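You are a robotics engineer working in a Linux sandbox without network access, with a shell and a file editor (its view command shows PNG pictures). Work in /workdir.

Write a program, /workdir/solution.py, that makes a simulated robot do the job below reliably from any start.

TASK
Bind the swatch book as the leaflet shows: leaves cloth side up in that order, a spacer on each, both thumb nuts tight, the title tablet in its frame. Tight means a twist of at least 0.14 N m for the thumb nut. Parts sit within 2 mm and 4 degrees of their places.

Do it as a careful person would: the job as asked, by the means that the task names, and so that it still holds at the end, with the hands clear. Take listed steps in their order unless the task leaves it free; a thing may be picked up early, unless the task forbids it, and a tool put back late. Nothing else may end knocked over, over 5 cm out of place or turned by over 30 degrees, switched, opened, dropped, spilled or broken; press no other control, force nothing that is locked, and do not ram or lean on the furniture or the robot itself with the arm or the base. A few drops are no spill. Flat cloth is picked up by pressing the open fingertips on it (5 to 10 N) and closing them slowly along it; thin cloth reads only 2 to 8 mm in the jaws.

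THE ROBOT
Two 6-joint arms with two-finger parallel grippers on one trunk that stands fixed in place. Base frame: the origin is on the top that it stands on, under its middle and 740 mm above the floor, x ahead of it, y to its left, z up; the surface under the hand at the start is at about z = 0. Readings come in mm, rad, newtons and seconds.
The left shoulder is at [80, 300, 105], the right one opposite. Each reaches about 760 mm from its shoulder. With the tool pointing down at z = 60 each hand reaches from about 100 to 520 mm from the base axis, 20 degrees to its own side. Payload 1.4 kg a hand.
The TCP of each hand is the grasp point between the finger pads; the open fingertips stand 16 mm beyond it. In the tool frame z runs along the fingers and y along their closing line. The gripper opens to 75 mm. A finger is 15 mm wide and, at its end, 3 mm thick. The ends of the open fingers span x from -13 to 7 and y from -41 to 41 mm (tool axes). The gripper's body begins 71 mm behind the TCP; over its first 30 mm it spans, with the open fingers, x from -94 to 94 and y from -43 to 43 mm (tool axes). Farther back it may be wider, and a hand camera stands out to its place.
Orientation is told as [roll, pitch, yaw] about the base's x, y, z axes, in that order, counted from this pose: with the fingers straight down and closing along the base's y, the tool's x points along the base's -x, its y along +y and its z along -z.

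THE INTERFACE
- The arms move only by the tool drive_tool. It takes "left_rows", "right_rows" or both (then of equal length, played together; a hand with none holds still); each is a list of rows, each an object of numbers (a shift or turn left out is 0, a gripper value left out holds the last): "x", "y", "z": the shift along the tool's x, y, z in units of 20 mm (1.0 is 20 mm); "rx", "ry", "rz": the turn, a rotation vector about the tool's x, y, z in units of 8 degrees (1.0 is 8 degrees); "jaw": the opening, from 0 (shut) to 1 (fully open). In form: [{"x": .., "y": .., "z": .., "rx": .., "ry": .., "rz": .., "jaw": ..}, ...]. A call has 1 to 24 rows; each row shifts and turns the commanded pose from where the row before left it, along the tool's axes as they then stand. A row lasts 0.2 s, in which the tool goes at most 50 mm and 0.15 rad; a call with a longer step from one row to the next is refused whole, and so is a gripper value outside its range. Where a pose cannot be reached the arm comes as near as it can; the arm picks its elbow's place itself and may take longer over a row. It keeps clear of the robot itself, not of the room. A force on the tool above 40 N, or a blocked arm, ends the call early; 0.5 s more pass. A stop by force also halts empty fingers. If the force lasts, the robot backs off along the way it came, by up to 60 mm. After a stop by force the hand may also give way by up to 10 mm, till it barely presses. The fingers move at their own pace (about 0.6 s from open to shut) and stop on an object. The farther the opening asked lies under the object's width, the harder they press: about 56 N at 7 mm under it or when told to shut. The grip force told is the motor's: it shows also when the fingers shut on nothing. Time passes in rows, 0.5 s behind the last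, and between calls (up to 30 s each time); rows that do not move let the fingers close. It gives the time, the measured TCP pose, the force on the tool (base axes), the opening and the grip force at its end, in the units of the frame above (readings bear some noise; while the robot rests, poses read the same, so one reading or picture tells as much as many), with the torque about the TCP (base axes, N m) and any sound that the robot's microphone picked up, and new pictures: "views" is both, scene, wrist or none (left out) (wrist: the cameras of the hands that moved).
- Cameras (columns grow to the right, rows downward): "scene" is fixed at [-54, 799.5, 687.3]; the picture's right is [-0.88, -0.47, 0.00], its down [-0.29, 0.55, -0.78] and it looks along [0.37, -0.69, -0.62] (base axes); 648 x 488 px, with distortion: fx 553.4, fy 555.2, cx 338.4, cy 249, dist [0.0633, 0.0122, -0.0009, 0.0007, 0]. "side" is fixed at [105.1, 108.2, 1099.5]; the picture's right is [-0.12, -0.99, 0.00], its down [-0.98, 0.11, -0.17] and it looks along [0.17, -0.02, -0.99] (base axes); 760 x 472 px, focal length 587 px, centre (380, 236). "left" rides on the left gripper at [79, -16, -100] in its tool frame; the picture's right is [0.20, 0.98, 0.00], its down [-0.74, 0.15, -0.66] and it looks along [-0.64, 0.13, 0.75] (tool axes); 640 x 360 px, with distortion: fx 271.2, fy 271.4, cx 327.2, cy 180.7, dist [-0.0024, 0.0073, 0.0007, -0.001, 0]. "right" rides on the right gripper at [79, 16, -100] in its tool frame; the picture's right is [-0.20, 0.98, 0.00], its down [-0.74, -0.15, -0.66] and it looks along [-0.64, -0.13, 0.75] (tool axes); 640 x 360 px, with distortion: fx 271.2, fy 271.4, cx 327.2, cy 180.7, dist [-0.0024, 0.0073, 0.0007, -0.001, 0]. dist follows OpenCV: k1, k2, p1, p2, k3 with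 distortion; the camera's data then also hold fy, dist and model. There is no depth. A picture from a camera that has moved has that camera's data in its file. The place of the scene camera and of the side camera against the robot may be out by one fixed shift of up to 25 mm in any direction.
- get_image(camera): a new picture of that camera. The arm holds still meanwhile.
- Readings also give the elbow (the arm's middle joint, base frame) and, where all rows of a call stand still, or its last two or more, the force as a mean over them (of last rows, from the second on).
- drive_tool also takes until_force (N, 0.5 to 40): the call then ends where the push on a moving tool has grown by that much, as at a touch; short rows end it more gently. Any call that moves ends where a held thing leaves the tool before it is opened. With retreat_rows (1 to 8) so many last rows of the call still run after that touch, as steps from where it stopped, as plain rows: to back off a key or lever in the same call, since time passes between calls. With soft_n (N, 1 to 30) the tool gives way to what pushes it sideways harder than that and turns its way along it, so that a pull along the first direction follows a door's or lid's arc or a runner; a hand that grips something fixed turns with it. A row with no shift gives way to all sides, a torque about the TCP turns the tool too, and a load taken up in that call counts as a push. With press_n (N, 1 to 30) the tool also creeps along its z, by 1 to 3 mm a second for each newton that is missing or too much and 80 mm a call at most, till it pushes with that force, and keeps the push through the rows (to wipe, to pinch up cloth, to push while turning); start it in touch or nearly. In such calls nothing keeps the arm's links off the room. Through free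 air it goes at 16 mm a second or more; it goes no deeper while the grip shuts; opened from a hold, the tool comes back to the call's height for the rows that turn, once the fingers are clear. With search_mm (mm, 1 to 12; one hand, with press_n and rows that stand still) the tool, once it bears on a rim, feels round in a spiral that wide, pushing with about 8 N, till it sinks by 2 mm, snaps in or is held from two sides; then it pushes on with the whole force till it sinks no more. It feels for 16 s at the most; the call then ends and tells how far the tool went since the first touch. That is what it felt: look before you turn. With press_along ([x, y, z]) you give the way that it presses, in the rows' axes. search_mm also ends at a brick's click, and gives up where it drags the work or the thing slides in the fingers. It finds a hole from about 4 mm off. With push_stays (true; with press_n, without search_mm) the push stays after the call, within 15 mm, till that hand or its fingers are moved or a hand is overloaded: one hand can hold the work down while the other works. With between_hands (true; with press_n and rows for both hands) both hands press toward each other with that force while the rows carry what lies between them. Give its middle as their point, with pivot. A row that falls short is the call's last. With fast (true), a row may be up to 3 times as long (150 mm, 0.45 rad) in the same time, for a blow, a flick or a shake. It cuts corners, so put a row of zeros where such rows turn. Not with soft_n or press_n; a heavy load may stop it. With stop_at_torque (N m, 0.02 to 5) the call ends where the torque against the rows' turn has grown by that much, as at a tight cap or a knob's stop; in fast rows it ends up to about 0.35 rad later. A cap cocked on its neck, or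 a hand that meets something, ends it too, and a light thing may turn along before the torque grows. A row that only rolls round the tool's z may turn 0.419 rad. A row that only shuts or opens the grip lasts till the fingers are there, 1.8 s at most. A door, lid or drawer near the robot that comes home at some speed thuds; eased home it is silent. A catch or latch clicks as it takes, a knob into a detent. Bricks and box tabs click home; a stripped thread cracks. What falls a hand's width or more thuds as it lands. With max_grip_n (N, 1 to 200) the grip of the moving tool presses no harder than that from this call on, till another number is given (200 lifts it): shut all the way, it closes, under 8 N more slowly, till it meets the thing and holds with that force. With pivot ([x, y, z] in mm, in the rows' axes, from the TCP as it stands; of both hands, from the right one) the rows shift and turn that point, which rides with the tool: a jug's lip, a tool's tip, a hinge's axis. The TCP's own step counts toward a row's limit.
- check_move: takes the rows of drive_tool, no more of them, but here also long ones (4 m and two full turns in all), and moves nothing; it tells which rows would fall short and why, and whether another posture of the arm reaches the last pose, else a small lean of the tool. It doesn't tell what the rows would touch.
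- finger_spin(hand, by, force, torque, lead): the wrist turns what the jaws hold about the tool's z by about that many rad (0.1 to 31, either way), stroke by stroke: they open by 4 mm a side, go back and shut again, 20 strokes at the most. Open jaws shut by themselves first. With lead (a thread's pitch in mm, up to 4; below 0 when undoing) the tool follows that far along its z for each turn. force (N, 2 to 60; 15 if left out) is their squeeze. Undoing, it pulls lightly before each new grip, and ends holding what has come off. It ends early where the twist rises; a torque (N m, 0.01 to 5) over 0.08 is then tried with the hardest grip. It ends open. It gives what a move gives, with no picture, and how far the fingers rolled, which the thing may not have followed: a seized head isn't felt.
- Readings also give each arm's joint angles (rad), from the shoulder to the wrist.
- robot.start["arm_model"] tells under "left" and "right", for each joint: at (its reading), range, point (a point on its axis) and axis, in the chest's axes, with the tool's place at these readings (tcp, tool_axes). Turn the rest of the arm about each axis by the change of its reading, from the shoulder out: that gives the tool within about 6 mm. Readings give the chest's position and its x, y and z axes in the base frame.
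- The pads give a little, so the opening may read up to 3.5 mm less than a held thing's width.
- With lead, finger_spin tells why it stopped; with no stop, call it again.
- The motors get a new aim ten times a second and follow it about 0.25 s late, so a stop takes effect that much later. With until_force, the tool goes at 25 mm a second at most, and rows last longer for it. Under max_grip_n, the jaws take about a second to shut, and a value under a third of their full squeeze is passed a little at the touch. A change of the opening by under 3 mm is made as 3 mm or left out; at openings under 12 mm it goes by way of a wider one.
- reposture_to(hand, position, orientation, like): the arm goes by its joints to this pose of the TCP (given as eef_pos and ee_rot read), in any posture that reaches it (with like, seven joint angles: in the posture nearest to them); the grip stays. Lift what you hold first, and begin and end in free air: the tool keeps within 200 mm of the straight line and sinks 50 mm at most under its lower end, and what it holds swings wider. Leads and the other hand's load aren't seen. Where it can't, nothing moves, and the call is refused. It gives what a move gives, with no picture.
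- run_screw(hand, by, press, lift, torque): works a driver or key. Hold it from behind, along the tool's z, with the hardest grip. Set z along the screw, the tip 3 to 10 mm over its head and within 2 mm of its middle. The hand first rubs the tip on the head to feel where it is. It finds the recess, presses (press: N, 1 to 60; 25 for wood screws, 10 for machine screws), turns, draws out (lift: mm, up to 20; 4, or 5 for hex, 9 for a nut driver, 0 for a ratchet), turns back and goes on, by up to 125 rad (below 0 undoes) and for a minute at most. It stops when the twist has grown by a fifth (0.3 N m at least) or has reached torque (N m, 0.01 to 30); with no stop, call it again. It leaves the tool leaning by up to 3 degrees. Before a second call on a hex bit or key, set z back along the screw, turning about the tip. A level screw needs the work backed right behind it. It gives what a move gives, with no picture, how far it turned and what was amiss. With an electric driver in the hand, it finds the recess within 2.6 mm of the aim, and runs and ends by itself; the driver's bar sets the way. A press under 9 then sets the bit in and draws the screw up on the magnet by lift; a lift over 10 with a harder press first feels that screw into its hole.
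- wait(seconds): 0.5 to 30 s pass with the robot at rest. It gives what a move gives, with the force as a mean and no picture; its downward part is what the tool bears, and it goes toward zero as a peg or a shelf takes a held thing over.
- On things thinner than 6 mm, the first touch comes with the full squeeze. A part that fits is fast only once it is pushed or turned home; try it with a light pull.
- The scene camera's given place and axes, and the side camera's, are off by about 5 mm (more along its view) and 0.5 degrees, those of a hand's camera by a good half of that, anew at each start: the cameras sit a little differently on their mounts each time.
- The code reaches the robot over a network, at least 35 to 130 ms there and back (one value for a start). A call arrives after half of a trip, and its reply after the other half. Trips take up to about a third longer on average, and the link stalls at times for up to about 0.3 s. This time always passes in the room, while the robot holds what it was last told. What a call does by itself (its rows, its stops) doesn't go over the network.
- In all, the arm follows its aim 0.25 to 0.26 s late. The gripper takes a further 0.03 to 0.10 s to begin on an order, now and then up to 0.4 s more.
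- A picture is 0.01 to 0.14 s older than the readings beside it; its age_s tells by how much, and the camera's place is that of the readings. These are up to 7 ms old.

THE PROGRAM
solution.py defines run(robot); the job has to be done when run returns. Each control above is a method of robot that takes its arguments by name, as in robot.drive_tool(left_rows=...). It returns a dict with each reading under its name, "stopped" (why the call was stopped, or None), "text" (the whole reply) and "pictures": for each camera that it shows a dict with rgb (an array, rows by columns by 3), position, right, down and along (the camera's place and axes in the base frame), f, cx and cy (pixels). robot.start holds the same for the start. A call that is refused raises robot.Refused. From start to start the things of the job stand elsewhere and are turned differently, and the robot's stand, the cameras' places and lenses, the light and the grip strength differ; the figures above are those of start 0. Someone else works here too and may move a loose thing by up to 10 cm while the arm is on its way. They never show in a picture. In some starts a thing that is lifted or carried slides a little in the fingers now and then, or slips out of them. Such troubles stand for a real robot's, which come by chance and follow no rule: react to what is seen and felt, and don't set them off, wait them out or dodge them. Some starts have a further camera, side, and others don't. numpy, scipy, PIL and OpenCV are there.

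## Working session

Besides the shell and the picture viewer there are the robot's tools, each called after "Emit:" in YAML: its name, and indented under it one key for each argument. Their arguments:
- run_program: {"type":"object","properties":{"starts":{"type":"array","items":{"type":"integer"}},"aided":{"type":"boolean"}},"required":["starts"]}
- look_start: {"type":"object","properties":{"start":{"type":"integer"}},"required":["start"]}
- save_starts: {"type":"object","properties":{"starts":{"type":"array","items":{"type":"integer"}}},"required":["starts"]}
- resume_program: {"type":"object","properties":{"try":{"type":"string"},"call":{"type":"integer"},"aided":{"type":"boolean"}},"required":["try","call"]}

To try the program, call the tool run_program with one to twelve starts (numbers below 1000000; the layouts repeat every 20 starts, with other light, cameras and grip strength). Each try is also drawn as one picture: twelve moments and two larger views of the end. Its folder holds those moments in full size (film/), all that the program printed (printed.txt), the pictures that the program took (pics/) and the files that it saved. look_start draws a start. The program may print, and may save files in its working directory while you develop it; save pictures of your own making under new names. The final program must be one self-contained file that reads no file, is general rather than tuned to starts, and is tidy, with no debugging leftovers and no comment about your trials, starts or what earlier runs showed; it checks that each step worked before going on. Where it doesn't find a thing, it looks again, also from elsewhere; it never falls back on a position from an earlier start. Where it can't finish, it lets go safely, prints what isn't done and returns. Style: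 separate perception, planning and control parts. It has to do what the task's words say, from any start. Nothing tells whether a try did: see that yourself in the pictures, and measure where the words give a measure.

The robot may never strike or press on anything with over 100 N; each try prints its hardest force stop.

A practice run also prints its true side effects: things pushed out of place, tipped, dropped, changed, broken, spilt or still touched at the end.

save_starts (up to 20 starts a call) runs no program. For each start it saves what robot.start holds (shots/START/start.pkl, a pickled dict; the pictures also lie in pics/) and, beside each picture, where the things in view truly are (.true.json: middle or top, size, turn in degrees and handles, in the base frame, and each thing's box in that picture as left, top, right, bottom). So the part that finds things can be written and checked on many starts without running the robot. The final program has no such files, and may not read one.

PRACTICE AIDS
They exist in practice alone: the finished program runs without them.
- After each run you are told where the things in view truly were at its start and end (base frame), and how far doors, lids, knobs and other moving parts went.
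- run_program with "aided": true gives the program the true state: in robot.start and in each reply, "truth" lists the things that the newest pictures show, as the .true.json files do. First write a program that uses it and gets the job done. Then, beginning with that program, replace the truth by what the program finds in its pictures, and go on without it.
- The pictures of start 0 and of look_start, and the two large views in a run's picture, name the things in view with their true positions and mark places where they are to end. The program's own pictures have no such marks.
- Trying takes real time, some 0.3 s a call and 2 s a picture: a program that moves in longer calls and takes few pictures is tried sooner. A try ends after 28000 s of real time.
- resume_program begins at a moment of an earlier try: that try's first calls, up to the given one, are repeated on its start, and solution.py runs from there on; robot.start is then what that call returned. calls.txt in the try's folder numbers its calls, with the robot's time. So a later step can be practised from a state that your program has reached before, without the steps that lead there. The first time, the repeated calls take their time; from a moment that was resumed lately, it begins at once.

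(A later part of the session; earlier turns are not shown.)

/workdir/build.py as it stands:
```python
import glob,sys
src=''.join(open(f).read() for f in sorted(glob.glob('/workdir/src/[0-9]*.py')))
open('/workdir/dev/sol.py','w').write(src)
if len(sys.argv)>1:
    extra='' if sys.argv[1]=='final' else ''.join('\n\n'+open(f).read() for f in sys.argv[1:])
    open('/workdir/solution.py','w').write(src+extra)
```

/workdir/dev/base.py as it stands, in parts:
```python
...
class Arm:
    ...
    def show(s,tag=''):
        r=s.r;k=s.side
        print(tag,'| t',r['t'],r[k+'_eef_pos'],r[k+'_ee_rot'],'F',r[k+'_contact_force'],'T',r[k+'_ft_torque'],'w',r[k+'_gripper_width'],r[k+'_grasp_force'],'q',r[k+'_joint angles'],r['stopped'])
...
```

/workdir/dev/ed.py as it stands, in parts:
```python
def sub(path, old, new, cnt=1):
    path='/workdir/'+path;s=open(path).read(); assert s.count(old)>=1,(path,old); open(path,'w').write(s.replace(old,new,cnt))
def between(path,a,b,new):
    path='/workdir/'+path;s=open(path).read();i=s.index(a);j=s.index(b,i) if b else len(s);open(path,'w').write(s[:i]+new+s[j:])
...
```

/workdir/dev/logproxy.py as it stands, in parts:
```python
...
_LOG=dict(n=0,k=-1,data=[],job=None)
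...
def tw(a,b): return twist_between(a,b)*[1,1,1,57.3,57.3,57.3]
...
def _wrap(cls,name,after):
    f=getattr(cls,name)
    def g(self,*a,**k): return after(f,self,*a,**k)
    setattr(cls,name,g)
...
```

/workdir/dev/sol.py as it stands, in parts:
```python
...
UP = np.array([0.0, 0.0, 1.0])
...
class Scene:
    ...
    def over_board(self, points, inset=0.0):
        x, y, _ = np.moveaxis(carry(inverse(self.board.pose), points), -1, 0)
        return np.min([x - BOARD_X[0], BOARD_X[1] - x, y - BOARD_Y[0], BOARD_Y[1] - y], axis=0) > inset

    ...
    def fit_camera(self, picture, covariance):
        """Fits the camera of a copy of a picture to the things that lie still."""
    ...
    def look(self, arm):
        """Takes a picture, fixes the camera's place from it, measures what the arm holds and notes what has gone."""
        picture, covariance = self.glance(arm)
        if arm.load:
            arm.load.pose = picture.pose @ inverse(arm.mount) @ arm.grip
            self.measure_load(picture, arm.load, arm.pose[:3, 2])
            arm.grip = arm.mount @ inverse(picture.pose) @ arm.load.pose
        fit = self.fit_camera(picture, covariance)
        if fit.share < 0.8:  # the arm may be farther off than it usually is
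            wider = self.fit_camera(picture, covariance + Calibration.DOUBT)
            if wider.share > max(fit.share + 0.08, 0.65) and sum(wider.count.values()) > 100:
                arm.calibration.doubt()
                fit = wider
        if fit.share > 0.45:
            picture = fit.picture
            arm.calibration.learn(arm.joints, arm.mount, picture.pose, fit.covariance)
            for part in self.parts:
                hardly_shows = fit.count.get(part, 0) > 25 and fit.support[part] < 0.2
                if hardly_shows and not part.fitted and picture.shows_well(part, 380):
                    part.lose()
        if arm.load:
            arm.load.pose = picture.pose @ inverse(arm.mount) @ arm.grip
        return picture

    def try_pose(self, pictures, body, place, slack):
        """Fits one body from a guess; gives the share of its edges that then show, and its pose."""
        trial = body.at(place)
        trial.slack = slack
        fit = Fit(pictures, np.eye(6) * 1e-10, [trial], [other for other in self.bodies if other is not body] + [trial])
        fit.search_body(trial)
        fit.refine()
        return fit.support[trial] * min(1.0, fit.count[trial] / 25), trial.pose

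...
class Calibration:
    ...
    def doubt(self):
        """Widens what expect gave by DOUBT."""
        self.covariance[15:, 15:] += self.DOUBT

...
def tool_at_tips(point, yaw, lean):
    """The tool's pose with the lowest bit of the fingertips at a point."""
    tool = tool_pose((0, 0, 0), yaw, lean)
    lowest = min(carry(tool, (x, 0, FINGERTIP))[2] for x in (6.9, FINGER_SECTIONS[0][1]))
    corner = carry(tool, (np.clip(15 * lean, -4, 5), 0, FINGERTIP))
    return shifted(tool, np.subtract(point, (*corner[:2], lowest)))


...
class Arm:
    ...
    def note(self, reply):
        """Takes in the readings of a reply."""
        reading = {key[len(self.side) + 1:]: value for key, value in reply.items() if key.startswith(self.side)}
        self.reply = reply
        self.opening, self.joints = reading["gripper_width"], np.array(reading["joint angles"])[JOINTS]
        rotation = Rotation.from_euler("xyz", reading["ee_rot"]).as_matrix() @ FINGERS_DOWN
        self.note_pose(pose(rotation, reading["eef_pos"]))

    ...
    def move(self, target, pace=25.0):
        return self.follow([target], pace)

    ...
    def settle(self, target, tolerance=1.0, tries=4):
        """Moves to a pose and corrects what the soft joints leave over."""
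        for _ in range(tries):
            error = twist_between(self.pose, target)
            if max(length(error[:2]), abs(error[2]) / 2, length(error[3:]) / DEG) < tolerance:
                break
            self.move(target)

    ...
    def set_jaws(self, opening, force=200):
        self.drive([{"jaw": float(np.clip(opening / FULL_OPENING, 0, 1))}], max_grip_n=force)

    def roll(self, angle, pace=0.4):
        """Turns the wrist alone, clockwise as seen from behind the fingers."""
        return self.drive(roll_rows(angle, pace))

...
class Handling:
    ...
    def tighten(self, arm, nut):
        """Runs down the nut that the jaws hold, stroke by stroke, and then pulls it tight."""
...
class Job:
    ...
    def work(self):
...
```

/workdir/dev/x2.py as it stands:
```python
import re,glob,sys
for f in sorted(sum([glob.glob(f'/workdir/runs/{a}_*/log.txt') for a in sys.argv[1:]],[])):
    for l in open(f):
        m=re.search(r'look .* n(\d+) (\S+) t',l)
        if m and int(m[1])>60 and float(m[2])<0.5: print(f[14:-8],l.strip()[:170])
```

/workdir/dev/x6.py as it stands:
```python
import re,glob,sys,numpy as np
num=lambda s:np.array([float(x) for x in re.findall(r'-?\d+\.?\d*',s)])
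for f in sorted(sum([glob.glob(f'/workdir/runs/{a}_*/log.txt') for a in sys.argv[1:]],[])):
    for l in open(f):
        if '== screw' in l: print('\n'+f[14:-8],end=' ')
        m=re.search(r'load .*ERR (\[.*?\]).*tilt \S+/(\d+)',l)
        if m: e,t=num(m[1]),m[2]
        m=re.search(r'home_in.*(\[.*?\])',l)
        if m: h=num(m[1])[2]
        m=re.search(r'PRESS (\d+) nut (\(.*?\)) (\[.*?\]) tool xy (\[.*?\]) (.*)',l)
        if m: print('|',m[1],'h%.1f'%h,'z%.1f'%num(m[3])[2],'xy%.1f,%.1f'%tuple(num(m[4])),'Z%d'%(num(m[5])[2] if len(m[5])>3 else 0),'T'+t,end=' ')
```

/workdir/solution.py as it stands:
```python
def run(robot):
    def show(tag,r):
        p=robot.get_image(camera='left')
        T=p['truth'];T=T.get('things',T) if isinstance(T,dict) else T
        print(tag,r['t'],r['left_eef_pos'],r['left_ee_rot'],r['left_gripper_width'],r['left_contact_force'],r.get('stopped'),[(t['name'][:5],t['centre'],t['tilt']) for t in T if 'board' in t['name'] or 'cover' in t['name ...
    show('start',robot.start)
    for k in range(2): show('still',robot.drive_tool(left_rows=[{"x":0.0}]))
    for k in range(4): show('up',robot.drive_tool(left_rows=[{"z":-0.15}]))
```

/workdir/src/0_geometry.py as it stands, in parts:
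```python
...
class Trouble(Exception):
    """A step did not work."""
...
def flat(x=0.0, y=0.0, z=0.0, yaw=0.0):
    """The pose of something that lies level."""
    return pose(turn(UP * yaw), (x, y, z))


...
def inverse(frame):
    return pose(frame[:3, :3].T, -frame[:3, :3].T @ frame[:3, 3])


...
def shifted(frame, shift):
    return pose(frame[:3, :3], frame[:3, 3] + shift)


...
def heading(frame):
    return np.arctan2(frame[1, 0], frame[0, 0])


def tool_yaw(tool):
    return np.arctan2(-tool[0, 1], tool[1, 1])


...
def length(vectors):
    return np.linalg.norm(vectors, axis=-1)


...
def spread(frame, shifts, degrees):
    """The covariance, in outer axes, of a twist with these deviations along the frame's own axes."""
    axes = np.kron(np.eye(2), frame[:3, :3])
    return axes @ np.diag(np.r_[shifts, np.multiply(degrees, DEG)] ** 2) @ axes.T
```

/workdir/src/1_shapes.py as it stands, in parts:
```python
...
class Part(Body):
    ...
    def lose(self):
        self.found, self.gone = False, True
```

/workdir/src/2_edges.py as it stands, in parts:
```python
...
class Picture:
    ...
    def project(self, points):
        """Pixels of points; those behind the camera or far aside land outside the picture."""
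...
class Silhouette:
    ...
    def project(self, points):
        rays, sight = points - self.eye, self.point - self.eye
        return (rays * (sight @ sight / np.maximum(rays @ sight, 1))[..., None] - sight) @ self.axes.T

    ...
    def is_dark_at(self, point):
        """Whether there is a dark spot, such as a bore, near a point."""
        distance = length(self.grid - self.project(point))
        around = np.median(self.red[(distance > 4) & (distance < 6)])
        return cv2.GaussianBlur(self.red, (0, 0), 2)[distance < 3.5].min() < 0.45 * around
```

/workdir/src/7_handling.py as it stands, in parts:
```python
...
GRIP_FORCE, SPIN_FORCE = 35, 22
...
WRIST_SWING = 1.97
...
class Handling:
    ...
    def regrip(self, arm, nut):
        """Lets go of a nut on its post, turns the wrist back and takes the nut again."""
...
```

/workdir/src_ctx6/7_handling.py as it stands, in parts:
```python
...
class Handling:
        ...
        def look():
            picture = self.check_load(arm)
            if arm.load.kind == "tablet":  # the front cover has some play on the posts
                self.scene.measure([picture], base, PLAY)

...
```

```bash
cd /workdir && cat src/0_geometry.py | sed -n 1,111p; grep -n "def regrip" -A14 src_ctx9/7_handling.py; grep -n "JAW_ROOM\b.*=\|TRAVEL_HEIGHT.*=\|^FRAME\|^POST\|^NUT_HEAD\|FINGERTIP.*=" src/*.py | head -20; sed -n 132,175p src/1_shapes.py
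```

```text
"""Binds the swatch book: leaves and spacers in the leaflet's order, front cover, thumb nuts, title tablet.

Perception fits edge models of the parts to the pictures of the hand cameras; every fit also tells where the
camera truly is, which calibrates the arms. Planning chooses grips, views and hand-over spots. Control moves
the arms and checks each step. Lengths are in mm and angles in rad; poses are 4 x 4 matrices.
"""
import copy
import functools
import itertools

import cv2
import numpy as np
from scipy.ndimage import binary_closing, binary_dilation, binary_fill_holes, binary_opening, gaussian_filter1d
from scipy.spatial import ConvexHull
from scipy.spatial.transform import Rotation


class Trouble(Exception):
    """A step did not work."""


class Lost(Trouble):
    """A part is not where it was thought to be."""

    def __init__(self, part, why):
        super().__init__(f"the {part.name} {why}")
        part.lose()


# ======================================================================================================
# Geometry
# ======================================================================================================

DEG = np.pi / 180
UP = np.array([0.0, 0.0, 1.0])
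FINGERS_DOWN = np.diag([-1.0, 1.0, -1.0])


def pose(rotation=np.eye(3), position=(0, 0, 0)):
    matrix = np.eye(4)
    matrix[:3, :3], matrix[:3, 3] = rotation, position
    return matrix


def turn(vector):
    return cv2.Rodrigues(np.array(vector, float))[0]


def turn_vector(rotation):
    return Rotation.from_matrix(rotation).as_rotvec()


def flat(x=0.0, y=0.0, z=0.0, yaw=0.0):
    """The pose of something that lies level."""
    return pose(turn(UP * yaw), (x, y, z))


def tool_pose(position, yaw, lean=0.0):
    """Fingers down, the camera looking along yaw; lean swings the fingertips that way."""
    return pose(turn(UP * yaw) @ turn([0, -lean, 0]) @ FINGERS_DOWN, position)


def inverse(frame):
    return pose(frame[:3, :3].T, -frame[:3, :3].T @ frame[:3, 3])


def carry(frame, points):
    return np.asarray(points, float) @ frame[:3, :3].T + frame[:3, 3]


def shifted(frame, shift):
    return pose(frame[:3, :3], frame[:3, 3] + shift)


def nudged(frame, twist):
    """The frame shifted by twist[:3] and turned about its own origin by twist[3:], both in outer axes."""
    return pose(turn(twist[3:]) @ frame[:3, :3], frame[:3, 3] + twist[:3])


def twist_between(start, end):
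    return np.r_[end[:3, 3] - start[:3, 3], turn_vector(end[:3, :3] @ start[:3, :3].T)]


def heading(frame):
    return np.arctan2(frame[1, 0], frame[0, 0])


def tool_yaw(tool):
    return np.arctan2(-tool[0, 1], tool[1, 1])


def tilt(frame):
    return np.arccos(np.clip(frame[2, 2], -1, 1))


def wrapped(angle):
    return (angle + np.pi) % (2 * np.pi) - np.pi


def length(vectors):
    return np.linalg.norm(vectors, axis=-1)


def unit(vectors):
    return vectors / np.maximum(length(vectors), 1e-9)[..., None]


def spread(frame, shifts, degrees):
    """The covariance, in outer axes, of a twist with these deviations along the frame's own axes."""
    axes = np.kron(np.eye(2), frame[:3, :3])
    return axes @ np.diag(np.r_[shifts, np.multiply(degrees, DEG)] ** 2) @ axes.T
205:    def regrip(self, arm, nut):
206-        """Lets go of a nut on its post, turns the wrist back and takes the nut again."""
207-        arm.set_jaws(nut.width + 8)
208-        arm.roll(1.07 * (arm.joints[5] - WRIST_SWING))
209-        arm.settle(tool_at_tips(nut.position + UP * 5, tool_yaw(arm.pose), 0), 1.3, 2)
210-        arm.set_jaws(0, SPIN_FORCE)
211-        if arm.opening < nut.width - 4:
212-            nut.fitted = False
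213-            raise Lost(nut, "has come off its post")
214-
215-    def pull_tight(self, arm, idle):
216-        """Turns on in small steps with the hardest grip; tells whether the twist rose far enough."""
217-        arm.set_jaws(0)
218-        start, lacking = arm.joints[5], TIGHT
219-        while lacking > 0 and arm.joints[5] > max(start - 1.2, -WRIST_SWING):
src/1_shapes.py:20:POSTS = (-24.0, 24.0)  # along the book, whose origin lies midway between them
src/1_shapes.py:22:FRAME_MIDDLE = 100.7
src/1_shapes.py:23:FRAME_FLOOR, FRAME_RIM = 4.2, 7.2  # over the front cover's underside
src/1_shapes.py:25:NUT_HEAD = 9.3  # the height of its middle
src/1_shapes.py:26:FINGERTIP = 16.0  # beyond the TCP
src/5_planner.py:7:TRAVEL_HEIGHT = 70.0  # fingertips and load pass over the posts at this height
src/5_planner.py:8:JAW_ROOM = 13.0  # how much wider than a part the jaws open
def leaflet_shape():
    """The origin lies at the middle of its foot; x points into the sheet, and z up along it."""
    return [box((0, 4), 210, (0, 297), "paper")]


# Sections of the finger on the tool's +y side with the jaws shut, from its tip up: z, then the x of its back
# and the y of its pad and of its outside. Its front, which faces the camera, lies at x = 6.9.
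FINGER_SECTIONS = ((16.0, -5.2, -0.1, 2.7), (-10.4, -28.1, 0.7, 7.45), (-45.3, -59.4, 3.3, 21.85))


def hand_shape(opening):
    shape = [box((-20, 12), 42, (-90, -63), "finger", sharp=False)]
    for side in (1, -1):
        sections = [(np.array([(6.9, pad, z), (6.9, outside, z), (back, pad, z), (back, pad + 2.8, z)])
                     + (0, opening / 2, 0)) * (1, side, 1) for z, back, pad, outside in FINGER_SECTIONS]
        shape += [Solid(np.vstack(sections[k:k + 2]), "finger") for k in (0, 1)]
        shape.append(box((-60, 7), side * (opening / 2 + np.array([3, 24])), (-72, -45.3), "finger", sharp=False))
    return shape


class Body:
    """A rigid thing. slack holds how far it may be from its pose: mm along, and degrees about, its own axes."""

    def __init__(self, name, shape, place, slack=None):
        self.name, self.shape, self.pose, self.slack = name, shape, place, slack
        self.held = False
        self.skeleton = np.vstack([solid.skeleton() for solid in shape])
        self.size = np.ptp(self.skeleton, axis=0).max()
        self.middle = (self.skeleton.min(axis=0) + self.skeleton.max(axis=0)) / 2

    @property
    def position(self):
        return self.pose[:3, 3]

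    @property
    def centre(self):
        return carry(self.pose, self.middle)

    def points(self):
        return carry(self.pose, self.skeleton)

    def distance(self, points):
        """A lower bound of each point's distance from the body; negative inside."""
        local = carry(inverse(self.pose), points)
```

```bash
cd /workdir && for s in 34 101 104 106 111 112 113 115 116 119; do echo "start $s"; grep -h "  roll \|A thumb" runs/033_start$s/log.txt | sed -E 's/\[ +/[/g' | awk '/A thumb/{print " | "$6; next} {z=$8; sub(/\]/,"",z); printf "%s%s ", z, ($3<0.5?"p":($5=="False"?"!":""))}'; done; cat dev/w4.py; sed -n 108,127p src/1_shapes.py; grep -n "def tool_at_tips" -A6 src/5_planner.py
```

```text
start 34
66.7 62.2 63.1 63.6 63.4 61.9 63.1 61.2 63.7 63.2! 61.7p 61.7p 61.7p 61.6p  | at
68.1 63.3 62.7 64.1 62.3 63.8 64.1 61.9 64.7 64.8! 62.1p 62.p 62.p  | at
start 101
70. 64.4 64.2 64. 61.9 64.1 63.6 65.1 63.4 62.8 66.! 65.7p 65.8p 66.1p 66.2p 66.1p 66.1p 65.9p 66.2p 66.p 66.2p 66.1p 66.p 66.1p  | at
66.3 64.9 65.2 64. 63.8 61.6 64.2 64.3 61.5 63.9! 61.4p 61.5p 61.5p 61.4p  | at
start 104
68.1 62.7 63.2 62.1 60.8 64.6 62.7 63.3 61.2 65.9! 64.4p 64.p 64.5p 64.2p 64.6p 64.3p 64.4p  | at
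65.1 64.4 62.9 62.4 64. 62.7 63.3 63.1 64. 62.1! 64.7p 64.6p 64.6p 64.8p  | at
start 106
66.8 61.1 62.5 61. 63.6 62.1 63.7 62.7 61.6 62.9! 63.3p 63.4p 63.3p 63.4p 63.4p 63.5p 63.7p 63.4p  | at
69. 63. 61.5 63.6 63.5 61.2 60.8 64. 61.2 63.3! 63.4p 63.4p 63.4p  | at
start 111
70.3 63. 63.4 63.6 60.7 66.3 62.9 65.2 62.5 66.1! 65.1p 65.1p 65.2p 65.1p 65.2p 65.1p 65.1p 65.p 65.p 65.1p  | at
67.5 63.2 60.8 64.1 62.9 62.8 65.8 62.9 66.6 63.9 63.! 62.7p 63.p 62.6p 62.8p  | at
start 112
67.4 65.2 63.6 60.6 65.2 62. 64.3 63.2 65.3 63.2! 64.p 63.9p 63.9p 64.2p 63.9p 64.p 64.p 64.3p 64.2p 64.1p 64.2p  | at
67.4 64.6 63.2 61.4 65.9 63.9 63.8 60.5 62.2 62.! 63.3p 63.3p 63.6p 63.6p 63.4p 63.7p 63.7p  | at
start 113
66.8 64.9 62.8 62.9 62.1 62.7 62.6 60.2 62.8 63.4! 66.p 65.9p 65.9p 66.2p 66.1p 66.3p 66.1p 66.1p 66.2p  | at
66.8 64.6 64.6 63.1 64.4 62.2 60.9 61.9 63. 64.1! 63.1p 63.p 63.1p 63.3p 63.2p 62.9p  | at
start 115
66.4 62.1 62.8 60.4 64.2 61.9 64.5 61.8 64.5 62.1 64.9! 64.7p 64.8p 65.p 65.p 64.9p 64.9p 64.9p  | at
68.2 61.1 64.3 62.3 64.8 62.3 62.1 62.1 60.5 64.8! 64.1p 64.p 64.1p 64.2p 64.3p  | at
start 116
68.9 62.3 63.2 60.6 61.5 64.2 62.7 64.3 62.6 62.8! 63.5p 63.3p 63.2p  | at
66.5 62.5 64.3 62.3 62.6 63.9 60.3 62. 65.1 63.8! 63.2p 63.2p 63.1p 63.2p  | at
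start 119
69.9 64.1 63.8 62. 62.4 61.7 61.8 63.6 63.5 63.8! 63.2p 63.1p 63.3p 63.3p 63.4p 63.2p 63.3p 63.5p 63.5p  | at
66.3 62.5 61.7 63.6 64.7 63.2 64.8 64.3 64.5 62.4! 64.6p 64.8p 64.6p 64.5p 64.6p 64.7p 65.1p 64.9p 65.p  | at
import re,glob,sys,numpy as np
np.set_printoptions(precision=1,suppress=True,linewidth=200)
num=lambda s:np.array([float(x) for x in re.findall(r'-?\d+\.?\d*',s)])
for f in sorted(glob.glob(f'/workdir/runs/{sys.argv[1]}_*/log.txt')):
    goal=None;D=[]
    for l in open(f):
        if '== screw' in l: goal=num(l[l.index('['):])[:3]+(0,0,21)
        m=re.match(r' +roll \d+ (\S+) \S+ True (\[.*?\]) F (\[.*?\])',l)
        if m and float(m[1])>3: D.append(np.r_[num(m[2])-goal,num(m[3])])
    if D: D=np.array(D);print(f[14:-8],len(D),'mean',D.mean(0),'sd',D.std(0),'zmax',D[:,2].max().round(1))

def front_cover_shape():
    bars = [((-34.6, 34.6), (11.6, 13.6)), ((-34.6, 34.6), (-13.6, -11.6)), ((-34.6, -32.6), 11.6),
            ((32.6, 34.6), 11.6)]
    return [box((-37.9, 38.5), 27.85, (0, 4.2), "spine"), box((38.5, 155.9), 27.85, (0, 4.2), "cover"),
            box((-35.6, 35.6), 14, (4.2, 5), "brass"), *holes(5),
            *[box(np.add(xs, FRAME_MIDDLE), ys, (FRAME_FLOOR, FRAME_RIM), "brass") for xs, ys in bars]]


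def tablet_shape():
    return [box((-TABLET[0] / 2, TABLET[0] / 2), TABLET[1] / 2, (0, TABLET[2]), "card")]


def nut_shape():
    sections = ((6.5, (0, 5.3)), ((8.1, 10.8), (5.3, 6.8)), (10.8, (6.8, 12.3)), ((10.8, 6.0), (12.3, 14)))
    return [Cylinder(0, radius, heights, "brass") for radius, heights in sections]


def riser_shape(kind):
    """The two bars on which a flat part is laid out, in that part's frame."""
17:def tool_at_tips(point, yaw, lean):
18-    """The tool's pose with the lowest bit of the fingertips at a point."""
19-    tool = tool_pose((0, 0, 0), yaw, lean)
20-    lowest = min(carry(tool, (x, 0, FINGERTIP))[2] for x in (6.9, FINGER_SECTIONS[0][1]))
21-    corner = carry(tool, (np.clip(15 * lean, -4, 5), 0, FINGERTIP))
22-    return shifted(tool, np.subtract(point, (*corner[:2], lowest)))
23-
```

```bash
cd /workdir && python dev/x1.py 033 | tail -30; python dev/x6.py 033 | tail -30; python dev/x2.py 033 | tail -20
```

```text
033_start101 l1 s1 l1 s1 l1 s1 l1 s2 l0 l1 s1 c1 n2 n2
033_start104 l1 s1 l1 s1 l1 s1 l1 s1 l1 s1 c1 n2 n2
033_start106 l1 s1 l1 s1 l1 s1 l1 s1 l1 s1 c2 n2 n4
033_start108 l1 s1 l1 s2 l1 s1 l1 s1 l1 s2 c3 n2 n0 n0 n1 n0 n0 n0 n1 n0 n0
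033_start111 l1 s1 l1 s2 l1 s1 l1 s1 l1 s1 c1 n2 n2
033_start112 l3 s1 l1 s2 l1 s1 l1 s1 l2 s1 c1 n2 n4
033_start113 l1 s1 l1 s1 l2 s2 l1 s1 l1 s2 c1 n2 n2
033_start115 l1 s1 l1 s1 l1 s1 l1 s1 l1 s2 c1 n2 n2
033_start116 l1 s1 l1 s1 l1 s1 l1 s2 l1 s1 c1 n2 n2
033_start119 l1 s3 l1 s2 l1 s1 l1 s1 l1 s1 c2 n3 n4
033_start34 l1 s1 l1 s1 l1 s1 l1 s1 l1 s1 c2 n2 n2
033_start38 l1 s1 l1 s1 l1 s1 l1 s1 l1 s1 c1 n2 n2
leaf 60 [ 0 57  2  1] err [-0.03  0.05  0.59] [0.31 0.3  0.44]
   last z [-10.1  -9.4  -9.1  -7.9  -7.9  -7.7  -7.5  -7.3  -7.1  -7.   -6.9  -6.6  -6.5  -6.4  -6.4  -6.3  -6.3  -6.1  -6.   -6.   -5.9  -5.8  -5.7  -5.7  -5.5  -5.3  -5.2  -5.2  -5.1  -4.9]
   other z [0.1 0.2 0.2 0.2]
spacer 60 [ 0 49 10  1] err [ 0.21 -0.14 -0.25] [0.34 0.42 0.4 ]
   last z [-11.1  -8.9  -8.5  -8.4  -8.2  -7.9  -7.6  -7.5  -7.4  -7.2  -6.8  -6.7  -6.6  -6.5  -6.5  -6.4  -6.4  -6.4  -6.3  -6.2  -6.2  -5.9  -5.8  -5.7  -5.5  -5.5  -5.4  -4.9  -4.4  -4.4]
   other z [-2.6 -2.5 -2.1 -1.  -0.9 -0.9 -0.8 -0.8 -0.7 -0.7 -0.6 -0.6]
cover 12 [0 8 3 1] err [-0.02 -0.64  0.1 ] [0.37 0.63 0.67]
   last z [-8.8 -7.6 -7.4 -7.1 -6.8 -6.5 -6.2 -6.1 -6.  -5.3 -4.9 -4.9]
   other z [-1.8 -1.1 -1.  -0.6 -0.6]
nut 25 [ 0  2 19  1  3] err [-1.06 -0.71 -1.1 ] [3.82 0.93 0.81]
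   last z [-3.8 -3.2 -1.7 -1.6 -1.6 -1.5 -1.5 -1.5 -1.4 -1.4 -1.3 -1.3 -1.3 -1.3 -1.2 -1.2 -1.2 -1.2 -1.  -1.  -1.  -0.9 -0.8 -0.8 -0.7]
   other z [-3.2 -2.4 -2.2 -2.1 -2.1 -1.7 -1.5 -1.3 -1.3 -1.  -1.  -0.9 -0.8 -0.8 -0.8 -0.8 -0.7 -0.7 -0.6 -0.5 -0.5 -0.3 -0.2 -0.  -0.   0.1  0.1  0.4  0.5  0.6]
   sup [-0.15 -0.08 -0.03 -0.03 -0.02 -0.    0.01  0.02  0.02  0.06  0.08  0.08  0.09  0.1   0.12  0.12  0.17  0.17  0.18  0.18  0.19  0.21  0.3   0.64  0.67]
033_start104 | 517 h-1.4 z-0.3 xy-5.7,-0.2 Z57 T0 | 524 h0.7 z-1.6 xy-0.6,0.1 Z55 T0 
033_start104 | 678 h0.2 z-2.4 xy-6.5,-0.1 Z57 T1 | 685 h1.1 z-1.2 xy-0.4,-0.1 Z55 T0 
033_start106 | 529 h0.2 z-1.5 xy-5.7,0.6 Z57 T1 | 536 h1.1 z-1.3 xy0.4,-0.4 Z55 T0 
033_start106 | 666 h-1.6 z-1.0 xy-4.6,0.3 Z57 T1 | 673 h1.8 z-0.0 xy-1.7,0.2 Z57 T1 | 680 h-0.2 z-0.0 xy-2.2,0.1 Z57 T6 | 687 h-0.3 z-1.7 xy0.3,-0.6 Z55 T0 
033_start108 | 522 h0.4 z0.1 xy-6.8,0.6 Z57 T2 | 529 h-0.1 z-1.6 xy-0.7,0.2 Z55 T0 
033_start108 
033_start108 
033_start108 | 644 h-1.5 z-3.2 xy-5.1,-0.5 Z54 T0 
033_start108 
033_start108 
033_start108 
033_start108 | 828 h0.5 z-3.8 xy-6.4,0.6 Z54 T0 
033_start108 
033_start108 
033_start111 | 537 h-1.1 z-1.3 xy-4.6,0.5 Z57 T0 | 544 h-0.8 z-1.3 xy-0.5,0.1 Z55 T0 
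033_start111 | 711 h1.1 z-1.0 xy-4.4,1.2 Z57 T0 | 718 h-0.8 z-0.9 xy0.3,-0.3 Z57 T7 
033_start112 | 583 h-0.8 z-0.5 xy-4.2,0.9 Z57 T0 | 590 h0.0 z-1.5 xy-0.1,0.3 Z55 T0 
033_start112 | 763 h0.9 z-0.7 xy-4.9,-0.6 Z57 T1 | 770 h-2.5 z-0.6 xy1.5,-0.1 Z55 T0 | 777 h0.5 z0.5 xy-2.6,-0.6 Z57 T0 | 784 h0.2 z-1.2 xy1.3,-0.3 Z55 T0 
033_start113 | 530 h-1.1 z-0.5 xy-5.3,0.8 Z57 T0 | 537 h-0.2 z-1.2 xy-0.6,-0.4 Z56 T1 
033_start113 | 703 h-0.2 z-2.2 xy-5.2,0.4 Z57 T0 | 710 h0.5 z-1.0 xy-1.1,-0.5 Z56 T5 
033_start115 | 508 h-0.5 z-1.3 xy-4.0,0.1 Z57 T0 | 515 h0.1 z-1.4 xy-0.1,0.0 Z55 T0 
033_start115 | 637 h-1.1 z-0.8 xy-4.3,0.3 Z57 T1 | 644 h0.3 z-1.2 xy-0.9,0.3 Z55 T0 
033_start116 | 524 h0.4 z-0.7 xy-4.4,-0.2 Z57 T0 | 531 h-0.1 z-1.3 xy-0.1,-0.2 Z55 T0 
033_start116 | 671 h-0.2 z-2.1 xy-4.8,0.6 Z57 T1 | 678 h-0.3 z-1.3 xy-0.2,-0.4 Z55 T0 
033_start119 | 566 h-0.7 z-0.8 xy-5.4,-0.3 Z57 T0 | 573 h0.6 z0.1 xy-2.2,-0.6 Z57 T0 | 580 h0.6 z-0.8 xy0.2,-0.2 Z56 T5 
033_start119 | 743 h-0.1 z-0.9 xy-5.2,1.7 Z57 T0 | 750 h0.1 z-0.2 xy0.3,-1.0 Z56 T6 | 757 h-1.8 z0.6 xy-1.5,0.1 Z57 T5 | 764 h0.5 z-0.8 xy-0.6,-1.3 Z55 T0 
033_start34 | 530 h-1.7 z-0.8 xy-4.2,-0.5 Z57 T0 | 537 h-0.1 z-1.5 xy-0.2,0.2 Z55 T0 
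033_start34 | 680 h0.3 z-1.7 xy-4.1,0.1 Z57 T0 | 687 h-1.8 z-1.0 xy-0.0,-0.4 Z55 T0 
033_start38 | 561 h-0.2 z-0.8 xy-6.0,0.8 Z57 T1 | 568 h-0.5 z-1.4 xy-0.6,-0.6 Z55 T0 
033_start38 | 731 h-0.7 z-2.1 xy-5.3,0.2 Z57 T1 | 738 h0.5 z-0.7 xy-0.7,-0.7 Z56 T5 033_start108 look 1546 r [ 199. -400.  161.] innov [-0.2 -0.   0.1 -0.1 -0.  -0.1] n138 0.37 t0.6 F [1.7, 0.8, -1.0]
033_start108 look 1550 r [ 332. -326.  160.] innov [-0.4 -0.3  0.8 -0.1 -0.3  0.3] n298 0.46 t0.5 F [1.3, 1.0, 1.9]
033_start108 look 1564 l [399. 107.  90.] innov [ 0.1  0.2  0.2  0.1 -0.1  0. ] n626 0.21 t1.0 F [-2.2, 1.1, -0.9]
033_start108 look 1566 l [372. 107.  89.] innov [ 0.2  0.5 -0.4  0.2  0.   0. ] n686 0.09 t1.5 F [8.1, -5.4, 1.8]
033_start108 look 1568 l [355.  85.  90.] innov [-0.5  0.2 -0.1  0.   0.1  0. ] n832 0.22 t1.4 F [0.4, -0.4, 0.0]
033_start38 look 774 l [351. 112.  92.] innov [-0.2 -0.5  0.  -0.1  0.2  0.1] n572 0.10 t2.2 F [-1.0, 0.6, 0.8]
033_start38 look 776 l [317. 113.  87.] innov [ 0.2 -0.1 -0.1 -0.1  0.  -0. ] n841 0.10 t2.5 F [2.0, -2.1, 0.8]
033_start38 look 778 l [295.  84.  90.] innov [ 0.1  0.2 -0.1  0.1  0.1  0. ] n981 0.22 t3.7 F [-4.5, 3.0, -2.3]
033_start38 look 780 l [289. 129. 200.] innov [ 0.1  0.3 -0.2  0.  -0.   0.1] n739 0.23 t2.6 F [0.7, 0.9, -2.1]
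033_start38 look 782 l [201. 153. 161.] innov [-0.1 -0.1  0.2 -0.2  0.   0. ] n796 0.28 t1.7 F [1.7, -2.3, 1.5]
033_start38 look 784 l [201. 398. 161.] innov [ 0.1  0.4  0.2  0.  -0.   0. ] n494 0.28 t0.8 F [0.1, -0.3, 0.1]
033_start38 look 786 l [396. 250. 170.] innov [ 0.1  0.2  0.4 -0.  -0.  -0. ] n178 0.30 t0.3 F [-0.4, 0.4, -0.1]
033_start38 look 788 l [333. 328. 141.] innov [-0.  -0.5  0.3 -0.1  0.1  0. ] n376 0.26 t0.6 F [1.4, -0.1, 1.3]
033_start38 look 790 l [200. 222. 139.] innov [-0.1 -0.1  0.3 -0.1  0.1  0. ] n514 0.20 t0.8 F [2.4, -1.3, 2.4]
033_start38 look 792 l [379. 119. 198.] innov [ 0.2  0.1  0.1 -0.1 -0.  -0. ] n153 0.10 t0.4 F [-6.0, 3.0, -4.9]
033_start38 look 794 l [418. 421. 192.] innov [-0.1  0.2  0.1  0.1 -0.1 -0. ] n85 0.14 t0.3 F [-0.4, -0.7, 0.1]
033_start38 look 796 l [330. 400. 139.] innov [-0.5  0.3  0.1  0.1  0.1  0. ] n119 0.34 t0.2 F [4.1, 1.7, 1.2]
033_start38 look 798 l [201. 450. 140.] innov [-0.2  0.4  0.1  0.1  0.1  0. ] n85 0.20 t0.3 F [1.5, 2.1, 2.5]
033_start38 look 801 r [ 290. -130.  200.] innov [-0.1 -0.2 -0.   0.  -0.  -0. ] n728 0.18 t3.0 F [2.0, -1.3, 1.7]
033_start38 look 803 r [ 201. -150.  159.] innov [-0.   0.   0.4  0.1 -0.   0. ] n670 0.22 t2.0 F [2.6, 1.3, 2.2]
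```

```bash
cd /workdir && cp -r src src_ctx10 && for f in runs/0{28,30,32,33}_*/log.txt; do case $f in *033_start108*|*033_start38*) continue;; esac; grep -H "  look" $f | awk '{for(i=1;i<=NF;i++) if($i ~ /^n[0-9]+$/ && $(i+1)<0.5 && substr($i,2)+0>100) print $1,$3,$4,$i,$(i+1)}'; done | head -30
cat > dev/e40.py <<'EOF'
from ed import *
between(H,'    def regrip(self, arm, nut):','        arm.set_jaws(0, SPIN_FORCE)','''    def regrip(self, arm, nut):
        """Lets go of a nut on its post, turns the wrist back above it and takes it again."""
        arm.set_jaws(nut.width + JAW_ROOM)
        arm.shift(UP * 25)
        arm.roll(1.07 * (arm.joints[5] - WRIST_SWING))
        self.scene.look(arm)
        tool = tool_at_tips(nut.position + UP * 5.5, tool_yaw(arm.pose), 0)
        arm.settle(shifted(tool, UP * 22), 3.0, 2)
        arm.move(tool, 8)
        arm.settle(tool, 0.9, 3)
''')
sub(E,'''        return cv2.GaussianBlur(self.red, (0, 0), 2)[distance < 3.5].min() < 0.45 * around''',
'''        return cv2.GaussianBlur(self.red, (0, 0), 2)[distance < 3.5].min() < 0.45 * around''')
sub(E,'''        distance = length(self.grid - self.project(point))
''','''        distance = length(self.grid - np.clip(self.project(point), -self.REACH, self.REACH))
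''')
sub(E,'''    @property
    def share(self):
        """The share of all edges that was seen."""
        return sum(self.count[body] * self.support[body] for body in self.bodies) / max(sum(self.count.values()), 1)
''','''    @property
    def total(self):
        """How many points on edges should show."""
        return sum(self.count.values())

    @property
    def share(self):
        """The share of them that was seen."""
        return sum(self.count[body] * self.support[body] for body in self.bodies) / max(self.total, 1)
''')
sub(S,'''and sum(wider.count.values()) > 100:
                arm.calibration.doubt()
                fit = wider
''','''and wider.total > 100:
                arm.calibration.doubt()
                fit = wider
''')
sub(S,'''                    part.lose()
        if arm.load:
''','''                    part.lose()
        elif fit.total > 300 and self.follow_board(picture, covariance) and arm.load:
            raise Trouble("the board has been moved")
        if arm.load:
''')
sub(S,'''    def try_pose(self''','''    def follow_board(self, picture, covariance):
        """Tells whether a picture shows the board off its place, and then moves it there with all that lies on it."""
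        trial = copy.copy(picture)
        for shift in sorted(itertools.product(range(-60, 61, 20), repeat=2), key=length):
            trial.pose = flat(*shift) @ picture.pose
            fit = self.fit_camera(trial, covariance + spread(np.eye(4), (8, 8, 0), (0, 0, 2)))
            if fit.share > 0.7 and fit.total > 300:
                place = picture.pose @ inverse(fit.picture.pose) @ self.board.pose
                motion = flat(*place[:2, 3], 0, heading(place)) @ inverse(self.board.pose)
                risers = [body for body in self.fixtures if body.name == "riser"]
                for body in [body for body in self.bodies + risers if self.over_board(body.centre)]:
                    body.pose = motion @ body.pose
                return True
        return False

    def try_pose(self''')
EOF
cd dev && cat ed.py && python e40.py && cd .. && grep -n "def regrip" -A16 src/7_handling.py; cat dev/r1.py
```

```text
runs/028_start34/log.txt: 39 l n533 0.46
runs/028_start34/log.txt: 666 l n393 0.29
runs/028_start34/log.txt: 676 l n155 0.28
runs/030_start34/log.txt: 43 l n501 0.47
runs/030_start34/log.txt: 731 l n347 0.27
runs/030_start34/log.txt: 741 l n154 0.28
runs/030_start34/log.txt: 792 l n152 0.24
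def sub(path, old, new, cnt=1):
    path='/workdir/'+path;s=open(path).read(); assert s.count(old)>=1,(path,old); open(path,'w').write(s.replace(old,new,cnt))
def between(path,a,b,new):
    path='/workdir/'+path;s=open(path).read();i=s.index(a);j=s.index(b,i) if b else len(s);open(path,'w').write(s[:i]+new+s[j:])
G,SH,E,S,F,K,P,A,H,J=['src/'+n+'.py' for n in '0_geometry 1_shapes 2_edges 3a_scene 3b_finder 4_kinematics 5_planner 6_arm 7_handling 8_job'.split()]
214:    def regrip(self, arm, nut):
215-        """Lets go of a nut on its post, turns the wrist back above it and takes it again."""
216-        arm.set_jaws(nut.width + JAW_ROOM)
217-        arm.shift(UP * 25)
218-        arm.roll(1.07 * (arm.joints[5] - WRIST_SWING))
219-        self.scene.look(arm)
220-        tool = tool_at_tips(nut.position + UP * 5.5, tool_yaw(arm.pose), 0)
221-        arm.settle(shifted(tool, UP * 22), 3.0, 2)
222-        arm.move(tool, 8)
223-        arm.settle(tool, 0.9, 3)
224-        arm.set_jaws(0, SPIN_FORCE)
225-        if arm.opening < nut.width - 4:
226-            nut.fitted = False
227-            raise Lost(nut, "has come off its post")
228-
229-    def pull_tight(self, arm, idle):
230-        """Turns on in small steps with the hardest grip; gives the twist that it reaches beyond the idle one."""
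STATE='/workdir/runs/030_start34/state_0832.pkl'
```

```bash
cd /workdir && cat > dev/r2.py <<'EOF'
STATE='/workdir/runs/033_start38/state_0700.pkl'
def EXPERIMENT(job):
    for a in job.arms: a.note(a.robot.start)
    nut=next(p for p in job.scene.parts if p.kind=='nut' and not p.fitted)
    nut.pose,nut.found,nut.gone,nut.fitted=flat(335.1,78.2,42.3),True,False,True
    arm=job.arms[0]
    job.handling.regrip(arm,nut);job.handling.tighten(arm,nut)
    arm.set_jaws(34);arm.shift(UP*40)
    job.pile.append(nut);job.work()
EOF
cat >> dev/logproxy.py <<'EOF'
def _follow(f,self,*a):
    b=self.board.pose;r=f(self,*a);print('  FOLLOW',_LOG['n'],r,tw(b,self.board.pose));return r
_wrap(Scene,'follow_board',_follow)
EOF
python build.py dev/logproxy.py dev/r2.py
```

```text
(no output)
```

Emit:
resume_program:
  try: "033_start38"
  call: 765
  aided: true

```text
start 38: the program ran to its end; ended at 1500 s after 231 calls; force stops 0; side effects: none; picture: runs/038_start38/film.png
truly, at the start (base frame, mm): red swatch leaf middle [410.0, -265.0, 17.0], turned 0.0 degrees; card spacer middle [255.0, 420.0, 16.0], turned -90.0 degrees; yellow swatch leaf middle [410.0, 255.0, 17.0], turned 0.0 degrees; card spacer middle [255.0, 310.0, 16.0], turned -90.0 degrees; green swatch leaf middle [410.0, -355.0, 17.0], turned 0.0 degrees; card spacer middle [255.0, 200.0, 16.0], turned -90.0 degrees; blue swatch leaf middle [410.0, 435.0, 17.0], turned 0.0 degrees; card spacer middle [255.0, -230.0, 16.0], turned -90.0 degrees; purple swatch leaf middle [410.0, 345.0, 17.0], turned 0.0 degrees; card spacer middle [255.0, -340.0, 16.0], turned -90.0 degrees; front cover middle [412.0, -175.0, 18.0], turned 0.0 degrees; title tablet middle [455.0, 120.0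, 17.0], turned -90.0 degrees; thumb nut middle [453.0, -114.0, 13.0], turned -173.0 degrees; thumb nut middle [480.0, -38.0, 13.0], turned 86.0 degrees; binding board middle [370.0, 40.0, 7.0], turned -90.0 degrees; back cover middle [330.0, 38.0, 28.0], turned -90.0 degrees
truly, at the end (base frame, mm): yellow swatch leaf middle [316.0, 35.0, 18.0], turned -89.0 degrees; front cover middle [317.0, 33.0, 41.0], turned -89.0 degrees; title tablet middle [318.0, -9.0, 44.0], turned -89.0 degrees; thumb nut middle [316.0, 68.0, 49.0], turned 41.0 degrees; binding board middle [357.0, 36.0, 7.0], turned -89.0 degrees
A thumb nut is tight at 0.19 N m.
The leaflet's order is red, yellow, green, blue, purple.
The book is bound.
END 931 t 1500.3 cpu 32
```

```bash
cd /workdir && cut -c1-190 runs/038_start38/log.txt | head -90
```

```text
      roll 703 0.05 2.02->1.96 True [337.5  82.4  79.4] F [0.0, 1.1, -1.3] T 0.04
  DOUBT 0.08
  look 704 l [353.  89.  80.] innov [15.1  6.5  0.8 -0.1 -0.5 -1. ] n445 0.76 t1.2 F [0.0, 1.1, -1.3]
      jaws 708 20.8 19.6
      roll 709 4.26 2.01->-2.01 True [322.3  72.3  63.4] F [-2.6, 1.3, 1.5] T 0.07
      twist 0.023
  look 716 l [336.  80.  85.] innov [ 0.3  0.8 -0.2  0.2  0.1 -0.1] n443 0.77 t1.3 F [4.9, -2.1, 1.7]
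      jaws 719 20.9 19.1
      roll 720 4.26 2.01->-2.02 True [322.2  71.9  61.9] F [-2.2, 1.3, 0.6] T 0.1
      twist 0.040
  look 727 l [337.  80.  84.] innov [ 0.   0.7  0.4  0.  -0.  -0.1] n444 0.74 t1.2 F [-0.8, 1.3, -0.4]
      jaws 730 21.0 19.6
      roll 731 4.28 2.03->-2.02 True [322.8  72.1  62.1] F [2.7, -4.0, 2.0] T 0.05
      twist 0.017
  look 738 l [338.  79.  84.] innov [-0.6  0.4 -0.1  0.2  0.  -0.1] n443 0.75 t1.3 F [4.9, -3.8, 0.5]
      jaws 741 21.0 19.9
      roll 742 4.27 2.02->-2.01 True [322.4  71.1  63. ] F [2.3, -3.0, 3.3] T 0.07
      twist 0.027
  look 749 l [337.  79.  85.] innov [-0.2  0.8  0.2  0.1  0.1  0. ] n452 0.75 t1.3 F [-0.3, 0.1, -0.6]
      jaws 753 21.0 20.0
      roll 754 4.27 2.02->-2.02 True [322.9  72.   62.3] F [0.5, -0.9, 2.0] T 0.08
      twist 0.037
  look 761 l [337.  80.  85.] innov [ 0.3  0.8  0.3 -0.   0.1  0.1] n446 0.76 t1.2 F [-3.2, 2.6, -1.0]
      jaws 764 21.0 19.3
      roll 765 4.27 2.02->-1.16 False [321.5  70.1  61.6] F [-1.9, 4.5, -0.3] T -0.17
  look 769 l [335.  77.  86.] innov [ 0.6  1.1 -0.2  0.1 -0.   0.1] n441 0.79 t1.2 F [-1.3, 0.2, 0.0]
      jaws 772 21.2 20.1
      jaws 773 20.9 50.9
      roll 774 0.12 1.94->1.85 True [333.7  79.   62.3] F [-1.5, 1.9, -0.3] T 0.16
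      twist 0.170
      roll 778 0.05 1.84->1.79 True [333.5  78.5  62.5] F [2.2, -2.1, 0.3] T 0.18
      twist 0.123
      roll 782 0.09 1.79->1.70 True [332.9  78.3  62.3] F [-2.7, 1.6, 0.1] T 0.21
      twist 0.173
      roll 786 0.04 1.70->1.66 True [333.1  78.2  62.7] F [5.0, -4.7, 2.0] T 0.34
      twist 0.187
      roll 790 0.04 1.65->1.63 True [332.7  77.8  62.6] F [4.5, -3.4, 0.9] T 0.35
      twist 0.187
      roll 794 0.04 1.62->1.59 True [332.5  77.7  62.5] F [-0.8, -0.7, 0.3] T 0.26
      twist 0.213
      roll 798 0.04 1.58->1.55 True [332.2  77.3  62.5] F [2.6, -2.5, 0.0] T 0.39
      twist 0.220
A thumb nut is tight at 0.19 N m.
The leaflet's order is red, yellow, green, blue, purple.
803 #### next tablet t 1337.1 cpu 9
803 == pick left tablet t 1337.1 [459.7 124.8  14.    0.    0.  -89.7] tool [459.7 124.8  31.  180.    0.   90.3]
  DOUBT 0.44
  look 808 l [475. 128.  70.] innov [14.6  1.7  1.  -0.1 -0.1 -1.1] n1313 0.89 t1.9 F [-11.3, 5.0, -3.0]
      measure tablet 1.00 [459.9 126.   14.   -0.    0.  -89.4] d [ 0.2  1.2 -0.   0.   0.   0.3] ERR [15.2 -1.  -0.5] yaw -89.8/-89.0 tilt 0.0/0
  look 810 l [462. 128.  42.] innov [ 2.6  0.9  0.2 -0.   0.1 -0.2] n1188 0.78 t1.7 F [3.5, -2.1, 0.1]
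      measure tablet 0.83 [459.7 125.1  14.    0.    0.  -89.7] d [-0.2 -0.9 -0.   0.  -0.  -0.3] ERR [15.  -1.9 -0.5] yaw -90.1/-89.0 tilt 0.0/0
      jaws 815 21.1 31.5
  look 817 l [461. 125.  47.] innov [ 0.7 -0.   0.  -0.   0.   0.1] n1324 0.84 t0.9 F [0.6, 0.7, -1.1]
      load 1.00 [461.2 124.9  30.7  -0.1  -0.2 -89.6] dgrip [ 0.8  0.1  0.5 -0.1 -0.1 -0.2]  ERR [15.5 -2.1 -0.8] yaw -90.0/-89.0 tilt 0.2/0
817 == seat left tablet t 1359.0 [335.9   0.6  41.5   0.    0.  -89.6] 
  DOUBT 0.32
  look 820 l [341.   6.  83.] innov [ 5.7  3.7 -1.6  0.3 -0.1 -0.7] n332 0.89 t0.8 F [5.5, -5.5, 1.1]
      load 0.98 [340.6   5.8  67.2  -0.1   0.8 -90.2] dgrip [ 0.1  0.   0.  -0.1  0.1 -0.1]  ERR [13.1  1.6 -0.3] yaw -90.6/-89.0 tilt 0.8/1
  DOUBT 0.74
  look 823 l [338.   3.  65.] innov [ 2.2  1.4 -0.1 -0.   0.   0. ] n314 0.90 t0.8 F [1.1, -0.3, -0.4]
      load 1.00 [337.9   2.3  48.9  -0.    0.1 -89.3] dgrip [-0.   0.  -0.1 -0.1  0.  -0. ]  ERR [12.3  1.2 -0.6] yaw -89.7/-89.0 tilt 0.1/1
      measure front cover 0.82 [334.9 100.3  37.5  -0.    0.  -89.3] d [-0.3 -1.   0.2  0.   0.   0.3] ERR [13.3  1.3  0.1] yaw -89.7/-89.0 tilt 0.0/0
      home_in 827 tries 4 [ 1.6  -0.16  1.3  -0.31 -0.41 -0.24]
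  look 828 l [338.  -0.  64.] innov [ 0.2 -0.3  0.1 -0.   0.1  0. ] n308 0.89 t0.4 F [0.4, 0.6, 0.1]
      load 1.00 [338.   -0.9  48.3   0.4  -0.3 -89.6] dgrip [ 0.1 -0.  -0.  -0.1  0.   0. ]  ERR [12.4  1.  -0.2] yaw -90.0/-89.0 tilt 0.5/0
      measure front cover 0.83 [334.9 100.3  37.6  -0.    0.1 -89.3] d [ 0.  -0.1  0.1  0.   0.  -0. ] ERR [13.3  1.2  0.1] yaw -89.8/-89.0 tilt 0.1/0
      home_in 855 tries 27 [ 2.12  1.24 -0.21  0.18 -0.15  0.03]
  DOUBT 0.11
  look 860 r [358.  22. 102.] innov [11.2  5.1 -0.6 -0.1  0.  -1.1] n533 0.65 t1.2 F [0.9, 0.8, 1.2]
  DOUBT 0.28
  look 862 r [365.   3.  97.] innov [ 6.6  1.6 -0.1 -0.1  0.  -0.7] n609 0.74 t1.1 F [7.6, 6.7, 1.7]
  DOUBT 0.27
  look 864 r [354. -14.  99.] innov [ 6.3  4.6  0.5  0.1 -0.  -0.5] n680 0.79 t1.6 F [1.5, 2.1, 1.1]
      measure tablet 0.59 [337.2  -0.6  43.6   5.1  -0.4 -89.4] d [ 1.2 -0.2  2.  -0.4 -5.1 -0.1] ERR [12.5  1.3  1.1] yaw -89.9/-89.0 tilt 5.1/9
      SEATED 864 False [ 1.21 -0.19  1.99 -0.43 -5.11 -0.09] [([317.0, 32.0, 41.0], -89.0, 0), ([319.0, -10.0, 45.0], -89.0, 9)]
864 == nudge (1.5707963267948966, 64.0)
  DOUBT 0.64
  look 869 r [339.  -2.  95.] innov [ 2.6 -0.7  0.1 -0.  -0.1 -0.3] n895 0.77 t2.0 F [-0.6, -1.1, -0.7]
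  look 872 r [338.  -1.  72.] innov [ 1.5 -0.2  0.4  0.  -0.1 -0. ] n1011 0.77 t2.5 F [0.5, 1.5, 1.3]
      home_in 882 tries 10 [ 1.02  0.28 -0.3  -0.04  0.09 -0.07]
      jaws 883 63.4 6.8
885 == nudge (0, 22.0)
  DOUBT 0.13
  look 890 r [345.   4.  95.] innov [ 9.   3.6 -0.6 -0.1 -0.1 -0.9] n469 0.80 t1.1 F [-0.9, -1.6, -0.4]
  look 893 r [337.   0.  72.] innov [ 1.4  0.3 -0.   0.   0.1 -0.2] n511 0.77 t1.3 F [2.2, 1.6, -1.3]
      home_in 920 tries 27 [ 2.28  0.88  1.91 -0.07 -0.08  0.14]
      jaws 921 20.1 0.1
  look 926 r [353.  18. 101.] innov [ 2.5  0.7 -0.1  0.1 -0.1 -0.2] n559 0.76 t1.3 F [0.4, 1.6, 0.5]
  DOUBT 0.23
  look 928 r [364.   3. 100.] innov [ 6.4  2.6  0.1 -0.   0.  -0.5] n678 0.80 t1.2 F [1.6, 1.3, 0.7]
```

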